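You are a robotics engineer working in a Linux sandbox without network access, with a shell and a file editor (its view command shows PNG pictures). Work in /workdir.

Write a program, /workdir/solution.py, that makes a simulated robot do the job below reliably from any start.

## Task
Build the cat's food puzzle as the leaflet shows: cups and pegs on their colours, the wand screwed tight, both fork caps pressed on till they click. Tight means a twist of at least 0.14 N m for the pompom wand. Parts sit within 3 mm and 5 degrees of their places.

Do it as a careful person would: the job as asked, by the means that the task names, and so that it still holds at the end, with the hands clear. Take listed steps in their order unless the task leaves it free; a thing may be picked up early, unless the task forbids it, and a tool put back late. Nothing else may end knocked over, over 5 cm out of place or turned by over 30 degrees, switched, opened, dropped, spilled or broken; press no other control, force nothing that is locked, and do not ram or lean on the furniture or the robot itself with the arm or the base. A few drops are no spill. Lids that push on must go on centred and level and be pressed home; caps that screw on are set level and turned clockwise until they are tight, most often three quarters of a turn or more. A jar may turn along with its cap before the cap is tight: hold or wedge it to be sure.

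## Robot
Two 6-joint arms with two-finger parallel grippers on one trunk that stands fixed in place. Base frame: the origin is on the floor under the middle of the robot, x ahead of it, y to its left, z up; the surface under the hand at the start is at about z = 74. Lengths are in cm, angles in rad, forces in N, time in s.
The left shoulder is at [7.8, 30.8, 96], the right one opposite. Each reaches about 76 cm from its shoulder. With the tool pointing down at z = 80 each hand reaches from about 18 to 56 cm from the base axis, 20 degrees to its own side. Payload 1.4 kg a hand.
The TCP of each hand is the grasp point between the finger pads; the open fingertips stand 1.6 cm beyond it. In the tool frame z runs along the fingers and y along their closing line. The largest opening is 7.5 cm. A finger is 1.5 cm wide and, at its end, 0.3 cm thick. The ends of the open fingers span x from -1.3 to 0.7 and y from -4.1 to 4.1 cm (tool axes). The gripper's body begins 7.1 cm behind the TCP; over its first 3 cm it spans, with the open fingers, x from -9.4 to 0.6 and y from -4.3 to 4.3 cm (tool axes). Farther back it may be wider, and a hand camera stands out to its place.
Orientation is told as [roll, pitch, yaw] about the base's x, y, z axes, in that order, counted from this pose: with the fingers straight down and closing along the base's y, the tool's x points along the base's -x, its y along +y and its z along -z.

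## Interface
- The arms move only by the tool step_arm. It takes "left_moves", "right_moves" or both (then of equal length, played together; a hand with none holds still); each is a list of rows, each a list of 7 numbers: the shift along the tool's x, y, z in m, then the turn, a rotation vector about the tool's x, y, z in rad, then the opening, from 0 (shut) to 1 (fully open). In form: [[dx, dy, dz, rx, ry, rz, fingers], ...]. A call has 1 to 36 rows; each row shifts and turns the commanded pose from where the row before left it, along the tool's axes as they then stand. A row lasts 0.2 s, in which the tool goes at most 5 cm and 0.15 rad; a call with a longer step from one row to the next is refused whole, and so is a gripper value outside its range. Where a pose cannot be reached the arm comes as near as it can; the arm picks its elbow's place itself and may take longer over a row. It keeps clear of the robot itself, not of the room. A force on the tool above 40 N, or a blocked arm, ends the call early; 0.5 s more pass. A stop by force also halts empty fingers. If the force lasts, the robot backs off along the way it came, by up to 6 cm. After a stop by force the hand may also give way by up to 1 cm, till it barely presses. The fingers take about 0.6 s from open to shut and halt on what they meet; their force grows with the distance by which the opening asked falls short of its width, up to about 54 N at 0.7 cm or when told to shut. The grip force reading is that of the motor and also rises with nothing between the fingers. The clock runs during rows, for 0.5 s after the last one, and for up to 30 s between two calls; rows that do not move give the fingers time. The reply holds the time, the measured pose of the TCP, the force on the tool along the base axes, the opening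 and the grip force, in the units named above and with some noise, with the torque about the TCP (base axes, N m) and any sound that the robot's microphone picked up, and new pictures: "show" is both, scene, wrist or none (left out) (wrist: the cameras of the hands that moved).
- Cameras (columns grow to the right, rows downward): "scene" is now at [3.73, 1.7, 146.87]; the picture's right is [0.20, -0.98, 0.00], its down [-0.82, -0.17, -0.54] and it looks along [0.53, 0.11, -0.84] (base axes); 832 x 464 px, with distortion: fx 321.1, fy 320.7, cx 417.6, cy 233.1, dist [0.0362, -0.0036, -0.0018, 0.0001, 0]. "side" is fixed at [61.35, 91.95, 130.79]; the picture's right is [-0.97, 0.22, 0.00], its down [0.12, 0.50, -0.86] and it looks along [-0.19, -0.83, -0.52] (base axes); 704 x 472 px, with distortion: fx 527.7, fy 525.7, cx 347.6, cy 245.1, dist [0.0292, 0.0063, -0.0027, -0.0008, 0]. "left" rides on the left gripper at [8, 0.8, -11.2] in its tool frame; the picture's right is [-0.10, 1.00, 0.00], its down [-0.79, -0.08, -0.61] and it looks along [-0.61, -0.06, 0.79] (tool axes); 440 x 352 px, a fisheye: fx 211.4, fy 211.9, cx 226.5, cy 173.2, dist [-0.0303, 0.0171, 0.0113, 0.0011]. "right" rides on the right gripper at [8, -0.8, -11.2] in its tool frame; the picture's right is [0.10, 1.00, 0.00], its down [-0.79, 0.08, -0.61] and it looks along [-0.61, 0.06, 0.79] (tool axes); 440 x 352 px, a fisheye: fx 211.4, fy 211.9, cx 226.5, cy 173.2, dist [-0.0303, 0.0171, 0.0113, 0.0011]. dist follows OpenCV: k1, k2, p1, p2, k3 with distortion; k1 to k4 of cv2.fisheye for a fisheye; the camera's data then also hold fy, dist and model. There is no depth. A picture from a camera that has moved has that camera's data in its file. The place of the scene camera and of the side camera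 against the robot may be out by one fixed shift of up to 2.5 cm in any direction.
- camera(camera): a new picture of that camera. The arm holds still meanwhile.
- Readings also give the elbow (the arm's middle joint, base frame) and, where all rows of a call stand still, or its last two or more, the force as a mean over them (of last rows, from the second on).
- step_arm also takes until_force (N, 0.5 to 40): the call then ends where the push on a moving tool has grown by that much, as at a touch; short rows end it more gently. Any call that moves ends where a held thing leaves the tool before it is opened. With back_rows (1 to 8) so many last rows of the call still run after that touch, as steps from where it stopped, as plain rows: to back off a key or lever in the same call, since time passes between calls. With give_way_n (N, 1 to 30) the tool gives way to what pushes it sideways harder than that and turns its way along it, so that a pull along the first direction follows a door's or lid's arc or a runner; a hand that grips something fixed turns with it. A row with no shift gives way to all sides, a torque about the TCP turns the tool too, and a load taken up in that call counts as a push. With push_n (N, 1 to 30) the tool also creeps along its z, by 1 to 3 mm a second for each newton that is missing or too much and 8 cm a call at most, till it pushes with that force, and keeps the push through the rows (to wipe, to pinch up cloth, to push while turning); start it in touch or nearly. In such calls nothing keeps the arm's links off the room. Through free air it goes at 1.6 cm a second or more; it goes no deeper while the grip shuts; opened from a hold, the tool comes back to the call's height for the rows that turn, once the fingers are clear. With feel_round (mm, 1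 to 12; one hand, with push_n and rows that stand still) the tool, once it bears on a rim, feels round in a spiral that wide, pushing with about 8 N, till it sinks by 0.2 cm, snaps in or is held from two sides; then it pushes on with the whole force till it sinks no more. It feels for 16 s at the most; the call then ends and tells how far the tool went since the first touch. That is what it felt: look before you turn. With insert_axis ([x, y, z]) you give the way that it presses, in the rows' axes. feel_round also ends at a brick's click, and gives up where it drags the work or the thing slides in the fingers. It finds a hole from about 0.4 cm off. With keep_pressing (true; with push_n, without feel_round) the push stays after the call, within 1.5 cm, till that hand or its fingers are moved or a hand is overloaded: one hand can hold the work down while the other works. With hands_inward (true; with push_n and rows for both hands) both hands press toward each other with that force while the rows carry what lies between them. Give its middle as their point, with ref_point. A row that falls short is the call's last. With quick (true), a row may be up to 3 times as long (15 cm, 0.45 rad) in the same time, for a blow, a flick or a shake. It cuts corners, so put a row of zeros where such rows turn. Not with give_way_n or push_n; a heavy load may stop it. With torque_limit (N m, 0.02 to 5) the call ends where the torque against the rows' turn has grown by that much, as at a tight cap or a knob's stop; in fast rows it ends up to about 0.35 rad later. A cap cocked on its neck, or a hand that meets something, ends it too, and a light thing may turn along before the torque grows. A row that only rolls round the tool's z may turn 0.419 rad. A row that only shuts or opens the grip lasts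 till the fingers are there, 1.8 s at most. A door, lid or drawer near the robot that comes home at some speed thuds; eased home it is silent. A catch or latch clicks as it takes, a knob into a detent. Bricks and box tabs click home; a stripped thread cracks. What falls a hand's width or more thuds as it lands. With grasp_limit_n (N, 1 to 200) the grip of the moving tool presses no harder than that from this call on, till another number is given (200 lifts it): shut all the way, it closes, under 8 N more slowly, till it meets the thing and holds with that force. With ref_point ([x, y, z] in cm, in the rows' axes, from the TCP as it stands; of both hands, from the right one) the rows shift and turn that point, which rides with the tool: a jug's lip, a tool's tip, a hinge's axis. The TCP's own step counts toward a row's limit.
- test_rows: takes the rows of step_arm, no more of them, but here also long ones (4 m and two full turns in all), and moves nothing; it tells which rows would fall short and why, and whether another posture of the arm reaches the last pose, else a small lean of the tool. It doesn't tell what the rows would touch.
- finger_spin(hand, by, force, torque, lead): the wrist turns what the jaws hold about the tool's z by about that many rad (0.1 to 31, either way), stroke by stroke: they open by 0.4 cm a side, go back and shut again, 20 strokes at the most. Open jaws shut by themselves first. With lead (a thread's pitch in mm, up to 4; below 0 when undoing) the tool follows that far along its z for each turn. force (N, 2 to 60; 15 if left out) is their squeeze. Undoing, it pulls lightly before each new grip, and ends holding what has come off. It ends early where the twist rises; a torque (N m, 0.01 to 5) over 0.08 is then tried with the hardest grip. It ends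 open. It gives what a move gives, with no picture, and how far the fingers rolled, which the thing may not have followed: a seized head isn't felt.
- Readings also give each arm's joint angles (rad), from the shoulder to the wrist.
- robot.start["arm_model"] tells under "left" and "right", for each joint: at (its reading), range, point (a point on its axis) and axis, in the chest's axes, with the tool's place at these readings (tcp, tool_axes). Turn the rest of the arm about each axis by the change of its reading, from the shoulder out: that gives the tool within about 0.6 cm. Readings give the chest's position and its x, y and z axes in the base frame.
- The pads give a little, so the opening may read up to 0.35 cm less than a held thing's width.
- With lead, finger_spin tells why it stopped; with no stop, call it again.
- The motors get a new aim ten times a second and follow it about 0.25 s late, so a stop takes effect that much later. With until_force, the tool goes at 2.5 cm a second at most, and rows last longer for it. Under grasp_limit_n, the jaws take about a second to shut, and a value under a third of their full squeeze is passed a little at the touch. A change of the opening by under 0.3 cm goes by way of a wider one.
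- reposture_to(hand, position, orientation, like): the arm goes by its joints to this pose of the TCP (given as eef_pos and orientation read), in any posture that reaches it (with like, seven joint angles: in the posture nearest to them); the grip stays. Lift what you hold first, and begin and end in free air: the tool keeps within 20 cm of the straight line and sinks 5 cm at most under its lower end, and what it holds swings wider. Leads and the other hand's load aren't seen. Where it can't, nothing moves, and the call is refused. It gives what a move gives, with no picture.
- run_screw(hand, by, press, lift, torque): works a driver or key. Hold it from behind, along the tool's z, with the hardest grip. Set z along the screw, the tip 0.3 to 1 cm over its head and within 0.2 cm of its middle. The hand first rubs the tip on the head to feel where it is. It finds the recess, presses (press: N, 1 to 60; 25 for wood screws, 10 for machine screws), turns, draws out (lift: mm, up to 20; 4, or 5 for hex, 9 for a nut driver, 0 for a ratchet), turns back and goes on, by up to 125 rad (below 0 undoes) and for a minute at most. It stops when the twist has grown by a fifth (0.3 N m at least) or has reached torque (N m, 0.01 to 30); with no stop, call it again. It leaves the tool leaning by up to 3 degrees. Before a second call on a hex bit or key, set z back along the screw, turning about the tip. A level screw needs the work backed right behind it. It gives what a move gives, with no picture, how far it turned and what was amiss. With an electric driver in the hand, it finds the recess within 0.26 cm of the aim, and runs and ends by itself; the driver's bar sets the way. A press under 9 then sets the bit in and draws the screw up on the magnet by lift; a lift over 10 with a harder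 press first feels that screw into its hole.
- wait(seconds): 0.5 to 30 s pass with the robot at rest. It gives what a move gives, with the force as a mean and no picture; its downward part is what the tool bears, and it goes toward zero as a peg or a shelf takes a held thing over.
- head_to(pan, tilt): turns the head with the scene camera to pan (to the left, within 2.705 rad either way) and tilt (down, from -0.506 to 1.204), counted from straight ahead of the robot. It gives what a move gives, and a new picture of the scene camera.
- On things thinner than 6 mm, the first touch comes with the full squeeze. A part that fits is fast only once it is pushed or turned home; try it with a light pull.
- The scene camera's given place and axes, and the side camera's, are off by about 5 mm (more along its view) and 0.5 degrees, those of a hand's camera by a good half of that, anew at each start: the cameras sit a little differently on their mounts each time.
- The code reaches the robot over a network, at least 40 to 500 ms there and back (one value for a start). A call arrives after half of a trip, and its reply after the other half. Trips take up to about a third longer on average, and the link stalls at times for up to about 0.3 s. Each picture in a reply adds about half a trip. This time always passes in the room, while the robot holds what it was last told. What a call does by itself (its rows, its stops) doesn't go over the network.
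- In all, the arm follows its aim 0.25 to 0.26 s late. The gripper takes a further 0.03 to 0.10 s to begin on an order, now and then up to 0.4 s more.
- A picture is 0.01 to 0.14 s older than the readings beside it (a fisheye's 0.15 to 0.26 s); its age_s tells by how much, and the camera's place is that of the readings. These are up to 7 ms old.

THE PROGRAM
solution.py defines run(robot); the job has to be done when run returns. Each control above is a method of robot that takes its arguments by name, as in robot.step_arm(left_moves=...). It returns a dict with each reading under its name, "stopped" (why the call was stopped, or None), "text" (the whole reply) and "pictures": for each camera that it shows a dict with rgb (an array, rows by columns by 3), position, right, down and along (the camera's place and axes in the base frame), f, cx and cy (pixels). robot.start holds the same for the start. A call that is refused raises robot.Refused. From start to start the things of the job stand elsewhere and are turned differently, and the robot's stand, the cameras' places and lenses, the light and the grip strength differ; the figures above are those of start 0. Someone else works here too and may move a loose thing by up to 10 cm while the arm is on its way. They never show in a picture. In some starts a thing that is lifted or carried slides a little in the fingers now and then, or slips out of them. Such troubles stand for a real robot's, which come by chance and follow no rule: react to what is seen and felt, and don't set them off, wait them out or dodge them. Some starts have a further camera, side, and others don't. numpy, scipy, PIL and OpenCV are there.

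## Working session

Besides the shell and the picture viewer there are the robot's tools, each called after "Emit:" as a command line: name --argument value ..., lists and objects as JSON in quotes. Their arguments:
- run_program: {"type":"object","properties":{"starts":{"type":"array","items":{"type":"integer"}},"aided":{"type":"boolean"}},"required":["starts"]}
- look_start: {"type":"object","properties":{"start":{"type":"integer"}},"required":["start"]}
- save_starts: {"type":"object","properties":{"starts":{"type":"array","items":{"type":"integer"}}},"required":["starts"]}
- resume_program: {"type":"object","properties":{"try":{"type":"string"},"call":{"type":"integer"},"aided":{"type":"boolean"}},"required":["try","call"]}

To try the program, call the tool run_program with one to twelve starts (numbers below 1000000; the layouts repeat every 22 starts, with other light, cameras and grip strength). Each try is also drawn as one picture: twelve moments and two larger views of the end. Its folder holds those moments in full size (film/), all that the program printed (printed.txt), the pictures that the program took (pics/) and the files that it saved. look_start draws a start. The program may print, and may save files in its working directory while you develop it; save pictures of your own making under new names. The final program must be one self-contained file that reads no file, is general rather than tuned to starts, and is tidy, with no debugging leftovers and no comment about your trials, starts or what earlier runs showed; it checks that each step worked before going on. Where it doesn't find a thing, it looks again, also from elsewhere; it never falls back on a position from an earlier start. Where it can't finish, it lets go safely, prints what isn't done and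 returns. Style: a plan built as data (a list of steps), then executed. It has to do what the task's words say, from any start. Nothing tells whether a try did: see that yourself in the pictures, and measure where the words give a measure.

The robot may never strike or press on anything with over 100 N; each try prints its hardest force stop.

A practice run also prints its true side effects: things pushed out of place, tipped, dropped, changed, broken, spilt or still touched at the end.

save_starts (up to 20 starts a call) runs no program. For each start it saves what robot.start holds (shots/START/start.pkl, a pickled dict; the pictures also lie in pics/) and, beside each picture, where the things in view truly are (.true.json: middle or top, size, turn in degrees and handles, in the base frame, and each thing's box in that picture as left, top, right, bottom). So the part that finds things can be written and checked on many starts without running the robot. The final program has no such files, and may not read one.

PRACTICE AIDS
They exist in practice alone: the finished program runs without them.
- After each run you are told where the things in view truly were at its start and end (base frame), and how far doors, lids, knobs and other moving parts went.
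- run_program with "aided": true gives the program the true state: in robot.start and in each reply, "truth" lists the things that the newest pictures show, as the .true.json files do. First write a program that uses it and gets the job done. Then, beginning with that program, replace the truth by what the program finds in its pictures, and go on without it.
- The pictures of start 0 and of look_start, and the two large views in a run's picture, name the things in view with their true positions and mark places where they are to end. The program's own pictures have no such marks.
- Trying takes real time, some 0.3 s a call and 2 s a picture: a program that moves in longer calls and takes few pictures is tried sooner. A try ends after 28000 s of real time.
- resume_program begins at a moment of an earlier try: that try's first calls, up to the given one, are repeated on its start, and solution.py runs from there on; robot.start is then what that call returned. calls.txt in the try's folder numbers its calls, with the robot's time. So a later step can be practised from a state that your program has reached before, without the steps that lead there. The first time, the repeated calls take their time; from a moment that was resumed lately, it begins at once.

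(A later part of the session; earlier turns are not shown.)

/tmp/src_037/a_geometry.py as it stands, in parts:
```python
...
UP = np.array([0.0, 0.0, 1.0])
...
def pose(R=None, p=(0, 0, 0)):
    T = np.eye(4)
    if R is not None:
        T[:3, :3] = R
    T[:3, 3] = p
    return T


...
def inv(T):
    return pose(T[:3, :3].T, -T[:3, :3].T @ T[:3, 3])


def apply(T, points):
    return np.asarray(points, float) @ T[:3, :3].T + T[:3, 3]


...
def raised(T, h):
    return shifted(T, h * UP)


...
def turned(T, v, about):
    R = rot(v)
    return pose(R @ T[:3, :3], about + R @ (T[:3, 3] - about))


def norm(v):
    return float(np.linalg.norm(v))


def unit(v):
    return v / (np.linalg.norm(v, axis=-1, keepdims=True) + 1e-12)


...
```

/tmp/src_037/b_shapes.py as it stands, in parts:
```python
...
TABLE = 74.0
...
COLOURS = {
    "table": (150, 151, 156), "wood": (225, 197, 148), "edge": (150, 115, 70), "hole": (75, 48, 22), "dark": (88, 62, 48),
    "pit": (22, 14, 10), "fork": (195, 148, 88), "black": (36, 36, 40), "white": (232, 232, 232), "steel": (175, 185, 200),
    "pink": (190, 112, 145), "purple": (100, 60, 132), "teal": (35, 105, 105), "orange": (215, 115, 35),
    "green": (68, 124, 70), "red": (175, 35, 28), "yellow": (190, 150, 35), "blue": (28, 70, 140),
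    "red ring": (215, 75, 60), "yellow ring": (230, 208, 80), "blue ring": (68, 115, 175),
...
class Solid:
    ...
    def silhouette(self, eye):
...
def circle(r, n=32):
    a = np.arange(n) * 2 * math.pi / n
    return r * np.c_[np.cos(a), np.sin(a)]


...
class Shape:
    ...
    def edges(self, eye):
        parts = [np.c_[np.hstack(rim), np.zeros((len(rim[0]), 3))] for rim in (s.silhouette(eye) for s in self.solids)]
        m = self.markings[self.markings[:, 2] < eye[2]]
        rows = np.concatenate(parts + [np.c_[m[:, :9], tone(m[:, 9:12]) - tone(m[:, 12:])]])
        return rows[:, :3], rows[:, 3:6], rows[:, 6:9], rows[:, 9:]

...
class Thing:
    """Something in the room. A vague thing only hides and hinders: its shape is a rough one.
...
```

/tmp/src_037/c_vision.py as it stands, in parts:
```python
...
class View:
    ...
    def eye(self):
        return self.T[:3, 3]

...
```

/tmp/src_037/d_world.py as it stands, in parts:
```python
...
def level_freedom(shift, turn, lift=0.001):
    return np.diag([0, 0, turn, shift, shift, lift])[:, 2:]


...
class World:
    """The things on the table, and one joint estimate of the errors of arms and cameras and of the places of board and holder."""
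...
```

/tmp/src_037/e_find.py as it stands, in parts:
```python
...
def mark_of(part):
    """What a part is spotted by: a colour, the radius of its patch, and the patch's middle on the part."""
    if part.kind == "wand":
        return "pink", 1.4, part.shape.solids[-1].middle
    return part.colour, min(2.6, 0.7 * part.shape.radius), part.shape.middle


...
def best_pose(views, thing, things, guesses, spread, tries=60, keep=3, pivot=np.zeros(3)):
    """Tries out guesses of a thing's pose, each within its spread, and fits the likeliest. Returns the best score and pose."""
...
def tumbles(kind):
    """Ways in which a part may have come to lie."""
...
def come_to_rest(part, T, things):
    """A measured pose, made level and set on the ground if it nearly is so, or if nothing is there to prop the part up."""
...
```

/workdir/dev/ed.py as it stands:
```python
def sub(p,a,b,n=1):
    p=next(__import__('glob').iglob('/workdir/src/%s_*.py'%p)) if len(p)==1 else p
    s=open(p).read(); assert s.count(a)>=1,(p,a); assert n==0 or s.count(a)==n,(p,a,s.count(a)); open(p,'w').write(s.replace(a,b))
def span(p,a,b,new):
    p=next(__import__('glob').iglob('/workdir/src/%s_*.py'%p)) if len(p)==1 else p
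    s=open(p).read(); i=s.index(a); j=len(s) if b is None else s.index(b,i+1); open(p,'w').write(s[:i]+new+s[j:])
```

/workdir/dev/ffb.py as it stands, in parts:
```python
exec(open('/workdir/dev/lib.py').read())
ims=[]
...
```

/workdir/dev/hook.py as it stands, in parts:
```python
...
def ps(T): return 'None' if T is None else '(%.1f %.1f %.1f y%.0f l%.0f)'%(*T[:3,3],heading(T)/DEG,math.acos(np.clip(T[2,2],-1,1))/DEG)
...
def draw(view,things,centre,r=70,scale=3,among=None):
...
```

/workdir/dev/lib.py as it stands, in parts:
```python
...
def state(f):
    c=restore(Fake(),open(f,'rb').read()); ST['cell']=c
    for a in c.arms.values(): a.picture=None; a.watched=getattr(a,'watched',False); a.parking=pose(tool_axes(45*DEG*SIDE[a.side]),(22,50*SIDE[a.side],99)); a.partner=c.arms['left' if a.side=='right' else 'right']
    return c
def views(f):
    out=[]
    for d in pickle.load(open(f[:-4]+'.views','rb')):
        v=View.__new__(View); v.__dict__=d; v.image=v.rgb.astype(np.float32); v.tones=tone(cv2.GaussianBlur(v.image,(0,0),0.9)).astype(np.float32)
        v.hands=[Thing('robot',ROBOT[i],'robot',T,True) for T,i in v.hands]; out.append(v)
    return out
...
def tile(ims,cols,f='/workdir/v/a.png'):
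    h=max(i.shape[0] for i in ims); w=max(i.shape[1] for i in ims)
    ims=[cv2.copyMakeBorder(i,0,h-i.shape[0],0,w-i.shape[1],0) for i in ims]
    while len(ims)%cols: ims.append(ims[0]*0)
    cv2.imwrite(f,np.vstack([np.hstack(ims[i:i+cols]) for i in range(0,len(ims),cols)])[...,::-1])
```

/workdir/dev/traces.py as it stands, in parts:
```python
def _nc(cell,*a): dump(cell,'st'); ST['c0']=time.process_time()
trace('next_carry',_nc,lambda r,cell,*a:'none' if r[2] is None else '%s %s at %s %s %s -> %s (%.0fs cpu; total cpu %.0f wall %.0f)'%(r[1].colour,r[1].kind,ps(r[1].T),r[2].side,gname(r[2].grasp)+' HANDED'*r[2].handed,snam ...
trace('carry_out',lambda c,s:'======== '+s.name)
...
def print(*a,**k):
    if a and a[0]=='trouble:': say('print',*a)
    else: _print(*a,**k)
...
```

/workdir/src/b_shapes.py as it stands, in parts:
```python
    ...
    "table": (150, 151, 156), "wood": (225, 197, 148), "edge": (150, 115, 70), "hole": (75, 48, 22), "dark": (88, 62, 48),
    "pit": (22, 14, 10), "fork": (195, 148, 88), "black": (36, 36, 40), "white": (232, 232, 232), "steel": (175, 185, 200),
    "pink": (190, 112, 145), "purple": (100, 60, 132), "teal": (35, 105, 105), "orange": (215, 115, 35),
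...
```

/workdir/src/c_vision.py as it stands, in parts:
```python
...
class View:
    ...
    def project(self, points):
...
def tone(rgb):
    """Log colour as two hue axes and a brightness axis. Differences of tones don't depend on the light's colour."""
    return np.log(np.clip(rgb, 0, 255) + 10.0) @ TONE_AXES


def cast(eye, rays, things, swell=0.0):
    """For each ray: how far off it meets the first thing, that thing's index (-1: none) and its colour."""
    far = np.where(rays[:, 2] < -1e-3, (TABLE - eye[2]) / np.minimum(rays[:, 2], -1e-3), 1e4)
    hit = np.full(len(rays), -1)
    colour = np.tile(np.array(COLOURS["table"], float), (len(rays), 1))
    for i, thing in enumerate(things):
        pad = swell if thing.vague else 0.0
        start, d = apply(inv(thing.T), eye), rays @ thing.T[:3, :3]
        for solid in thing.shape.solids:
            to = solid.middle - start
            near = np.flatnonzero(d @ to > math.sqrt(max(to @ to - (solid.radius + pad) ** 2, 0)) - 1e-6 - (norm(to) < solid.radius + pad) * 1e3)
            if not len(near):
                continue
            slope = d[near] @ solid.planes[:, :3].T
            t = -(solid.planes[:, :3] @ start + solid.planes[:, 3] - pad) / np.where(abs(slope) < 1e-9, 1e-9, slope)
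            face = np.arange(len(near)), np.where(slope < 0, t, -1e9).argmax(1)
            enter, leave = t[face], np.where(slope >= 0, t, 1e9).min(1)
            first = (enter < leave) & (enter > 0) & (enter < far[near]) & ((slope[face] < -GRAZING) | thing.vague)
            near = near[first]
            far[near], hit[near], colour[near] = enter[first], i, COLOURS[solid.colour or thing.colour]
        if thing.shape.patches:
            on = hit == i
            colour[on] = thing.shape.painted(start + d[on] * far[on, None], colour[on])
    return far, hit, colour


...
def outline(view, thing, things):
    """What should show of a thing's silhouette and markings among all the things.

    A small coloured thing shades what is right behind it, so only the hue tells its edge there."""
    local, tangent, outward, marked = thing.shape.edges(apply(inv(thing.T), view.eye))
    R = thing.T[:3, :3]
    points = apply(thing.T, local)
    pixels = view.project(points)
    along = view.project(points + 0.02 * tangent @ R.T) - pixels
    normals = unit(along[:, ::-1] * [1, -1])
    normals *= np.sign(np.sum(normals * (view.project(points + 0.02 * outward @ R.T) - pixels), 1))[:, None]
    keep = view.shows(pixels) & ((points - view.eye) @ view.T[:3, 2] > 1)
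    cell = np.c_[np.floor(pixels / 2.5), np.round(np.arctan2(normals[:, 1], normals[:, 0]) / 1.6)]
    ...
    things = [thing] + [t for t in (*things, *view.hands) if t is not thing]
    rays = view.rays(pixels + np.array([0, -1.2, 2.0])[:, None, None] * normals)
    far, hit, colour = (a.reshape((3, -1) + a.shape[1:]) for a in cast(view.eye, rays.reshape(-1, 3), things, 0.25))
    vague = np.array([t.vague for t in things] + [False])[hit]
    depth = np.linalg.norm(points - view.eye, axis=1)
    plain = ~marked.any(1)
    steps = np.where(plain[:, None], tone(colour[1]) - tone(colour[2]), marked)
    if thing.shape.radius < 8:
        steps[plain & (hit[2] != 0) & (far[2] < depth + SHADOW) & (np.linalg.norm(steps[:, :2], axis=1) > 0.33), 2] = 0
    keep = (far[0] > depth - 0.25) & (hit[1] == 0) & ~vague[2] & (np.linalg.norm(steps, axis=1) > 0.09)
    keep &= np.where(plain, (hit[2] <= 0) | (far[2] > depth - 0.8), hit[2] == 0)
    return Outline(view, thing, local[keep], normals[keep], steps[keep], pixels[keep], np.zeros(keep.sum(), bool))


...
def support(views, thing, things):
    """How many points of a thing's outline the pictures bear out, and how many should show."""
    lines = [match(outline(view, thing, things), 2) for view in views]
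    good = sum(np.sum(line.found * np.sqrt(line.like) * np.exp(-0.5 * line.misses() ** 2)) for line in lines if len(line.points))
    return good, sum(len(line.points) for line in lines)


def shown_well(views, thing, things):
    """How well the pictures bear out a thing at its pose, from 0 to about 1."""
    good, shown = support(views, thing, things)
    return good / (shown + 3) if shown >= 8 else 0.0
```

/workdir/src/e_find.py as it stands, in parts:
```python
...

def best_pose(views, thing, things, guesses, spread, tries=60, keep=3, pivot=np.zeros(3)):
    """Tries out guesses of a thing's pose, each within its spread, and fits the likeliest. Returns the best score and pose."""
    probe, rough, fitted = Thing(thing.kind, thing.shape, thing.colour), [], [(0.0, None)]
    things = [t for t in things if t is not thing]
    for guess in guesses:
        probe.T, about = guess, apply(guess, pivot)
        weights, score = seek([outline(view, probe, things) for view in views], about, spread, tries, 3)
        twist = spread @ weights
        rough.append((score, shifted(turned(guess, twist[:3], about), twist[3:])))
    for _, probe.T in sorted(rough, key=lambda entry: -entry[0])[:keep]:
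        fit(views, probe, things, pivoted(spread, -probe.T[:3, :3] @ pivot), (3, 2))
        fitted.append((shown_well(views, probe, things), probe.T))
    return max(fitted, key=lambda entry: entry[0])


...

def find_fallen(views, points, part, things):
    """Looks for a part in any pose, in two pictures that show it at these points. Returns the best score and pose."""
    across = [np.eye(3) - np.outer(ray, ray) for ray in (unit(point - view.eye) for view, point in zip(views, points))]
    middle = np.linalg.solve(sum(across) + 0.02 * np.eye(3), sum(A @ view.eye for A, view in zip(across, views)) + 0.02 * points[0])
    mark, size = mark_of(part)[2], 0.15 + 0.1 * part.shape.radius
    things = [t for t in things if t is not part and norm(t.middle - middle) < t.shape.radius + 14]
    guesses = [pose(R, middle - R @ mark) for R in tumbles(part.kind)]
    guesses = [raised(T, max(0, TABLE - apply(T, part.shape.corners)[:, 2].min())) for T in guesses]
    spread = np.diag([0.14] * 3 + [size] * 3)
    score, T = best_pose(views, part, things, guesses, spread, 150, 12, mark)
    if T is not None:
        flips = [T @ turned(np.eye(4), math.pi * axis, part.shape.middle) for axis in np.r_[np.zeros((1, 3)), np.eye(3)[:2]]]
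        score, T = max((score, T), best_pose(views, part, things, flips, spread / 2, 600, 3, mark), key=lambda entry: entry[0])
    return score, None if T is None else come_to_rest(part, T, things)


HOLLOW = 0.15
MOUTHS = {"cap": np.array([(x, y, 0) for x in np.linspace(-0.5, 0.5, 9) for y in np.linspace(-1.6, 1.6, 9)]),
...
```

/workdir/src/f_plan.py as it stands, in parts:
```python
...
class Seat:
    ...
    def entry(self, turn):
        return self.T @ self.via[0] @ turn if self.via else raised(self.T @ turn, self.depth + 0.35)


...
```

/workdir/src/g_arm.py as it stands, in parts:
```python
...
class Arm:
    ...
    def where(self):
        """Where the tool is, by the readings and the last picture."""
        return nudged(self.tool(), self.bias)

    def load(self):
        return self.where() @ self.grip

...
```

View /workdir/v/a.png

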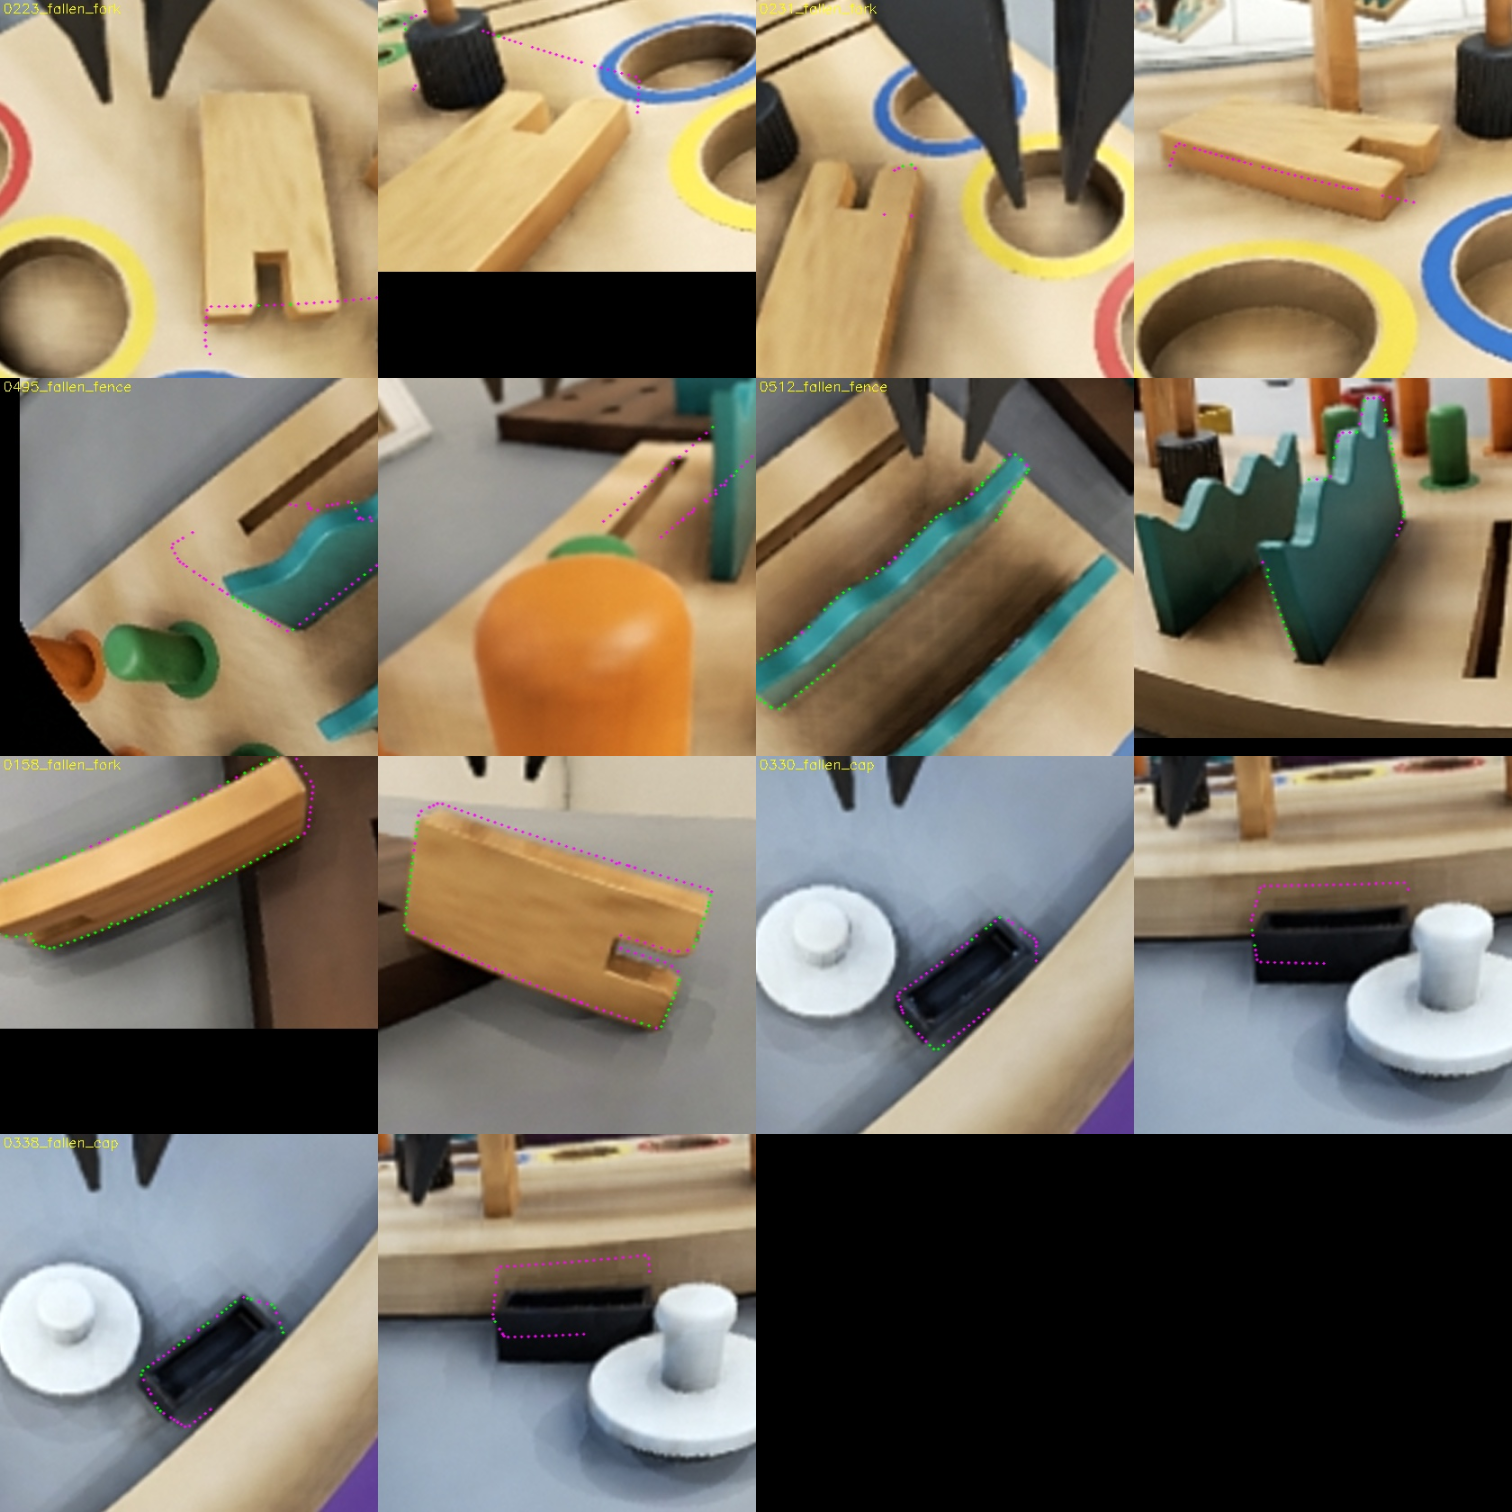

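```bash
cd /workdir; sed -n 15,56p src/b_shapes.py; sed -n 92,120p src/b_shapes.py; grep -n -A5 'def level_freedom' src/*.py; cat > /tmp/t.py <<'E'
exec(open('/workdir/dev/lib.py').read())
f='/workdir/runs/037_start87/lk/0223.pkl'; c=state(f); vs=views(f)+views(f.replace('0223','0231'))
tile([np.ascontiguousarray(v.rgb[::-1,::-1]) for v in vs],2)
v=vs[0]; p=v.project(np.array([51.5,7.3,77.4])).astype(int); print(p)
print(tone(v.image[p[1],p[0]-45:p[0]+46:3]).T)
E
python3 /tmp/t.py
```

```text
class Solid:
    """A convex piece: the planes of its faces, and points along its edges with the two faces that meet there."""

    def __init__(self, corners, colour=None, ball=False, spacing=0.2):
        self.corners, self.colour, self.ball = np.asarray(corners, float), colour, ball
        hull = ConvexHull(self.corners)
        self.planes, face = np.unique(np.round(hull.equations, 5) + 0.0, axis=0, return_inverse=True)
        face = face.ravel()
        self.middle = (self.corners.min(0) + self.corners.max(0)) / 2
        self.radius = np.linalg.norm(self.corners - self.middle, axis=1).max()
        points, tangents, faces = [], [], []
        for i, (simplex, neighbours) in enumerate(zip(hull.simplices, hull.neighbors)):
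            for k, j in enumerate(neighbours):
                if j > i and self.planes[face[i], :3] @ self.planes[face[j], :3] < 0.9999:
                    a, b = self.corners[np.delete(simplex, k)]
                    n = max(1, round(norm(b - a) / spacing))
                    points.append(a + (b - a) * (np.arange(n)[:, None] + 0.5) / n)
                    tangents += [unit(b - a)] * n
                    faces += [(face[i], face[j])] * n
        self.points, self.tangents, self.faces = np.concatenate(points), np.array(tangents), np.array(faces)

    def silhouette(self, eye):
        if self.ball:
            d = eye - self.middle
            u = unit(np.cross(d, [0.3, 0.5, 0.8]))
            ring = circle(1, 48) @ [u, np.cross(unit(d), u)]
            lean = min(self.radius / norm(d), 0.9)
            return self.middle + self.radius * (ring * math.sqrt(1 - lean**2) + unit(d) * lean), np.cross(unit(d), ring), ring
        front = (self.planes[:, :3] @ eye + self.planes[:, 3])[self.faces] > GRAZING * np.linalg.norm(self.points - eye, axis=1)[:, None]
        rim = front[:, 0] != front[:, 1]
        return self.points[rim], self.tangents[rim], self.planes[self.faces[rim], :3].sum(1)

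    def distance(self, points):
        return (points @ self.planes[:, :3].T + self.planes[:, 3]).max(-1)


def circle(r, n=32):
    a = np.arange(n) * 2 * math.pi / n
    return r * np.c_[np.cos(a), np.sin(a)]


def box(x, y, z, colour=None, spacing=0.2):
class Shape:
    """Convex solids that make up a thing, and patches on top of the first: each an outline, its colour and the one round it, if it is sharp."""

    def __init__(self, solids, patches=()):
        self.solids, self.patches, self.top = solids, patches, solids[0].corners[:, 2].max()
        self.markings = np.reshape([row for p in patches if p[2] for row in border(p[0], self.top, *p[1:])], (-1, 15))
        self.paint = np.zeros((640, 640, 3), np.uint8) if patches else None
        for corners, colour, _ in patches:
            cv2.fillConvexPoly(self.paint, np.int32(np.round(20 * corners + 320)), COLOURS[colour])
        self.corners = np.concatenate([s.corners for s in solids])
        self.middle = (self.corners.min(0) + self.corners.max(0)) / 2
        self.radius = np.linalg.norm(self.corners - self.middle, axis=1).max()

    def edges(self, eye):
        parts = [np.c_[np.hstack(rim), np.zeros((len(rim[0]), 3))] for rim in (s.silhouette(eye) for s in self.solids)]
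        m = self.markings[self.markings[:, 2] < eye[2]]
        rows = np.concatenate(parts + [np.c_[m[:, :9], tone(m[:, 9:12]) - tone(m[:, 12:])]])
        return rows[:, :3], rows[:, 3:6], rows[:, 6:9], rows[:, 9:]

    def painted(self, points, colours):
        """The colours of points on the thing, with the patches laid over."""
        x, y = np.int32(np.clip(np.round(20 * points[:, :2] + 320), 0, 639)).T
        paint = self.paint[y, x]
        return np.where((paint.any(1) & (abs(points[:, 2] - self.top) < 0.01))[:, None], paint, colours)

    def distance(self, points):
        return np.min([s.distance(points) for s in self.solids], 0)


src/d_world.py:19:def level_freedom(shift, turn, lift=0.001):
src/d_world.py-20-    return np.diag([0, 0, turn, shift, shift, lift])[:, 2:]
src/d_world.py-21-
src/d_world.py-22-
src/d_world.py-23-@dataclass
src/d_world.py-24-class Finding:
[182 101]
[[0.1  0.09 0.11 0.11 0.13 0.14 0.07 0.08 0.09 0.08 0.08 0.09 0.08 0.08 0.08 0.07 0.08 0.09 0.09 0.09 0.09 0.13 0.12 0.11 0.09 0.08 0.07 0.07 0.05 0.05 0.05]
 [0.28 0.28 0.28 0.29 0.32 0.37 0.29 0.35 0.35 0.3  0.32 0.34 0.33 0.3  0.31 0.3  0.31 0.32 0.33 0.33 0.34 0.41 0.35 0.35 0.32 0.27 0.23 0.21 0.18 0.15 0.14]
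 [4.03 4.03 3.99 3.95 3.82 3.74 4.15 4.09 4.08 4.12 4.11 4.08 4.09 4.12 4.11 4.13 4.11 4.1  4.09 4.1  4.1  3.96 3.93 3.96 4.01 4.07 4.09 4.12 4.17 4.19 4.21]]
```

View /workdir/v/a.png

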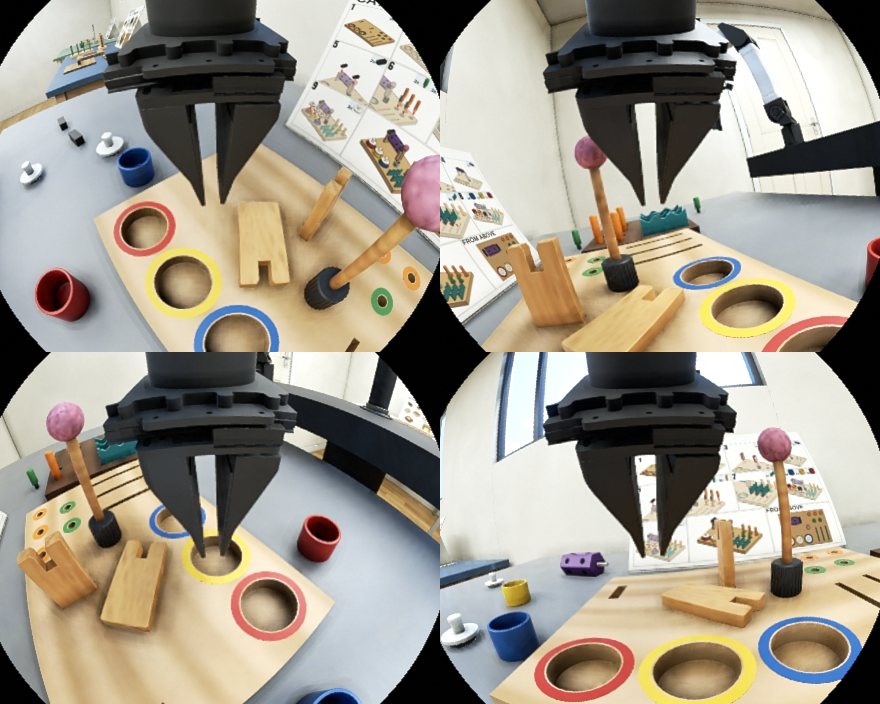

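```bash
cd /workdir; cp -r src /tmp/src_037b; python3 - <<'E'
exec(open('/workdir/dev/ed.py').read())
sub('b','def silhouette(self, eye):','def silhouette(self, eye, creases):')
sub('b','        rim = front[:, 0] != front[:, 1]\n','        rim = front.any(1) if creases else front[:, 0] != front[:, 1]\n')
sub('b','def edges(self, eye):','def edges(self, eye, creases=False):')
sub('b','s.silhouette(eye)','s.silhouette(eye, creases)')
sub('b','"fork": (195, 148, 88), ','"fork": (195, 148, 88), "fork top": (228, 195, 135), ')
sub('c','''            far[near], hit[near], colour[near] = enter[first], i, COLOURS[solid.colour or thing.colour]
''','''            far[near], hit[near], colour[near] = enter[first], i, COLOURS[solid.colour or thing.colour]
            if thing.kind == "fork":
                colour[near[solid.planes[face[1][first], :3] @ thing.T[2, :3] > 0.7]] = COLOURS["fork top"]
''')
sub('c','thing.shape.edges(apply(inv(thing.T), view.eye))','thing.shape.edges(apply(inv(thing.T), view.eye), thing.kind == "fork")')
sub('c','''        steps[plain & (hit[2] != 0) & (far[2] < depth + SHADOW) & (np.linalg.norm(steps[:, :2], axis=1) > 0.33), 2] = 0
''','''        shaded = plain & (hit[2] != 0) & (far[2] < depth + SHADOW)
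        steps[shaded, 2] = np.where(np.linalg.norm(steps[shaded, :2], axis=1) > 0.33, 0.0, steps[shaded, 2] + 0.2)
''')
sub('c','A small coloured thing shades what is right behind it, so only the hue tells its edge there.','A small thing shades what is right behind it; where its hue stands out, the hue alone tells its edge there.')
sub('c','''def shown_well(views, thing, things):
    """How well the pictures bear out a thing at its pose, from 0 to about 1."""
    good, shown = support(views, thing, things)
    return good / (shown + 3) if''','''def shown_well(views, thing, things, doubt=3):
    """How well the pictures bear out a thing at its pose, from 0 to about 1. With more doubt, a few points count for less."""
    good, shown = support(views, thing, things)
    return good / (shown + doubt) if''')
sub('e','keep=3, pivot=np.zeros(3)):','keep=3, pivot=np.zeros(3), doubt=3):')
sub('e','fitted.append((shown_well(views, probe, things), probe.T))','fitted.append((shown_well(views, probe, things, doubt), probe.T))')
span('e','def find_fallen','HOLLOW =','''def ground_under(point, things):
    """The level of the table, or of the board or the holder, under a point."""
    return TABLE + 50 - cast(np.r_[point[:2], TABLE + 50], -UP[None], [t for t in things if t.kind in World.SLOTS])[0][0]


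def find_fallen(views, points, part, things):
    """Looks for a part in any pose, in two pictures that show it at these points. Returns the best score and pose.

    Poses in which it lies flat on the ground are likelier than others, and those deep in the board or the holder can't be."""
    def on_ground(T, floating):
        depth = ground_under(apply(T, part.shape.middle), things) - apply(T, part.shape.corners)[:, 2].min()
        return raised(T, max(0.0, depth) if floating else depth)

    across = [np.eye(3) - np.outer(ray, ray) for ray in (unit(point - view.eye) for view, point in zip(views, points))]
    middle = np.linalg.solve(sum(across) + 0.02 * np.eye(3), sum(A @ view.eye for A, view in zip(across, views)) + 0.02 * points[0])
    mark, size, found = mark_of(part)[2], 0.15 + 0.1 * part.shape.radius, [(0.0, None)]
    things = [t for t in things if t is not part and norm(t.middle - middle) < t.shape.radius + 14]
    loose = [on_ground(pose(R, middle - R @ mark), True) for R in tumbles(part.kind)]
    shifts = np.r_[[(0, 0)], circle(2.5, 6) if part.kind == "fork" else np.zeros((0, 2))]
    flat = [on_ground(pose(R, np.r_[points[0][:2] + shift, 0] - R @ mark), False) for R in tumbles(part.kind) for shift in shifts
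            if abs(R[2]).max() > 0.99]
    for guesses, spread, bonus in ((flat, level_freedom(1.5 * size, 0.15, 0.12), 0.05), (loose, np.diag([0.14] * 3 + [size] * 3), 0.0)):
        score, T = best_pose(views, part, things, guesses, spread, 150, 12, mark, 15)
        if T is not None:
            flips = [T @ turned(np.eye(4), math.pi * axis, part.shape.middle) for axis in np.r_[np.zeros((1, 3)), np.eye(3)[:2]]]
            score, T = max((score, T), best_pose(views, part, things, flips, spread / 2, 600, 3, mark, 15), key=lambda entry: entry[0])
            middle = apply(T, part.shape.middle)
            found.append((score + bonus - 0.3 * np.clip(ground_under(middle, things) - middle[2], 0, 1), T))
    score, T = max(found, key=lambda entry: entry[0])
    return score, None if T is None else come_to_rest(part, T, things)


''')
E
cat > dev/ffb.py <<'E'
exec(open('/workdir/dev/lib.py').read())
ims=[]; L=[]
for x in sys.argv[1:]:
    r,s,n=x.split(':'); L+=sorted(glob.glob('/workdir/runs/0%s_start%s/lk/%s.ff'%(r,s,n if n=='*' else '%04d'%int(n))))
for f in L:
    f=f[:-3]+'.pkl'; c=state(f); vs=views(f); pts,i=pickle.load(open(f[:-4]+'.ff','rb')); p=c.world.parts[i]; th=c.world.things()
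    t0=time.process_time(); sc,T=find_fallen(vs,pts,p,th); tag=f.split('start')[1].replace('/lk/',':')[:-4]
    print(tag,p.kind,'%.2f'%sc,ps(T),'cpu %.0f'%(time.process_time()-t0),flush=True)
    for v in (vs*2)[:2]:
        im=draw(v,[Thing(p.kind,p.shape,p.colour,T)],pts[0] if T is None else apply(T,p.shape.middle),60,2,th); cv2.putText(im,tag+' %.2f'%sc,(3,14),0,0.5,(255,255,0)); ims.append(im)
tile(ims,6,os.environ.get('OUT','/workdir/v/a.png'))
E
(OUT=/workdir/v/b.png python3 dev/ffb.py '37:84:*' '37:81:*' '37:79:*' '37:82:595' > /tmp/b.txt &); python3 dev/ffb.py '37:87:*' '37:85:*' '37:70:*' 37:69:37 37:69:50 37:69:880 37:69:906 37:77:29; cat /tmp/b.txt
```

```text
87:0223 fork 0.75 (54.5 11.0 76.9 y-123 l90) cpu 27
87:0231 fork 0.77 (54.5 10.9 76.9 y-123 l90) cpu 26
85:0495 fence 0.49 (49.6 -9.5 76.4 y-6 l0) cpu 17
85:0512 fence 0.61 (49.7 -8.8 75.8 y-5 l10) cpu 17
70:0024 short peg 0.71 (59.0 -27.1 74.8 y-148 l90) cpu 7
70:0330 cap 0.64 (38.3 15.1 75.5 y-109 l180) cpu 12
70:0338 cap 0.61 (38.3 14.6 74.8 y73 l90) cpu 10
70:0364 cap 0.74 (27.0 -11.8 74.0 y-64 l0) cpu 11
70:0436 short peg 0.46 (64.3 -46.3 74.8 y28 l90) cpu 6
70:0497 short peg 0.65 (48.4 3.8 75.1 y91 l10) cpu 6
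70:0681 fence 0.61 (43.1 -33.2 74.0 y115 l0) cpu 15
69:0037 short peg 0.29 (49.3 39.1 78.0 y166 l145) cpu 3
69:0050 short peg 0.18 (48.3 37.4 74.0 y-4 l0) cpu 3
69:0880 short peg 0.33 (52.1 -1.1 77.2 y21 l90) cpu 7
69:0906 short peg 0.30 (52.4 -1.3 77.2 y22 l90) cpu 6
77:0029 short peg 0.27 (62.7 -8.1 76.6 y119 l35) cpu 6
84:0158 fork 0.71 (44.2 -26.3 77.9 y-70 l107) cpu 27
84:0307 short peg 0.70 (40.0 -3.0 74.0 y-4 l0) cpu 7
84:0322 short peg 0.72 (40.3 -3.2 74.0 y-14 l0) cpu 6
84:0360 short peg 0.77 (69.8 0.0 74.0 y7 l0) cpu 6
84:0478 tall peg 0.73 (61.5 -15.8 74.5 y3 l0) cpu 4
84:0745 cup 0.77 (32.9 3.1 77.0 y178 l180) cpu 7
84:0805 cup 0.76 (33.4 2.8 77.0 y-176 l180) cpu 7
81:0203 cap 0.69 (39.3 37.6 75.5 y-6 l180) cpu 12
81:0538 fence 0.70 (51.8 -32.3 74.7 y89 l12) cpu 16
81:0551 fence 0.63 (52.4 -24.3 74.5 y-90 l0) cpu 16
79:0648 cup 0.66 (25.5 37.2 77.0 y-171 l180) cpu 6
82:0595 cup 0.61 (31.4 1.7 75.8 y59 l22) cpu 6
```

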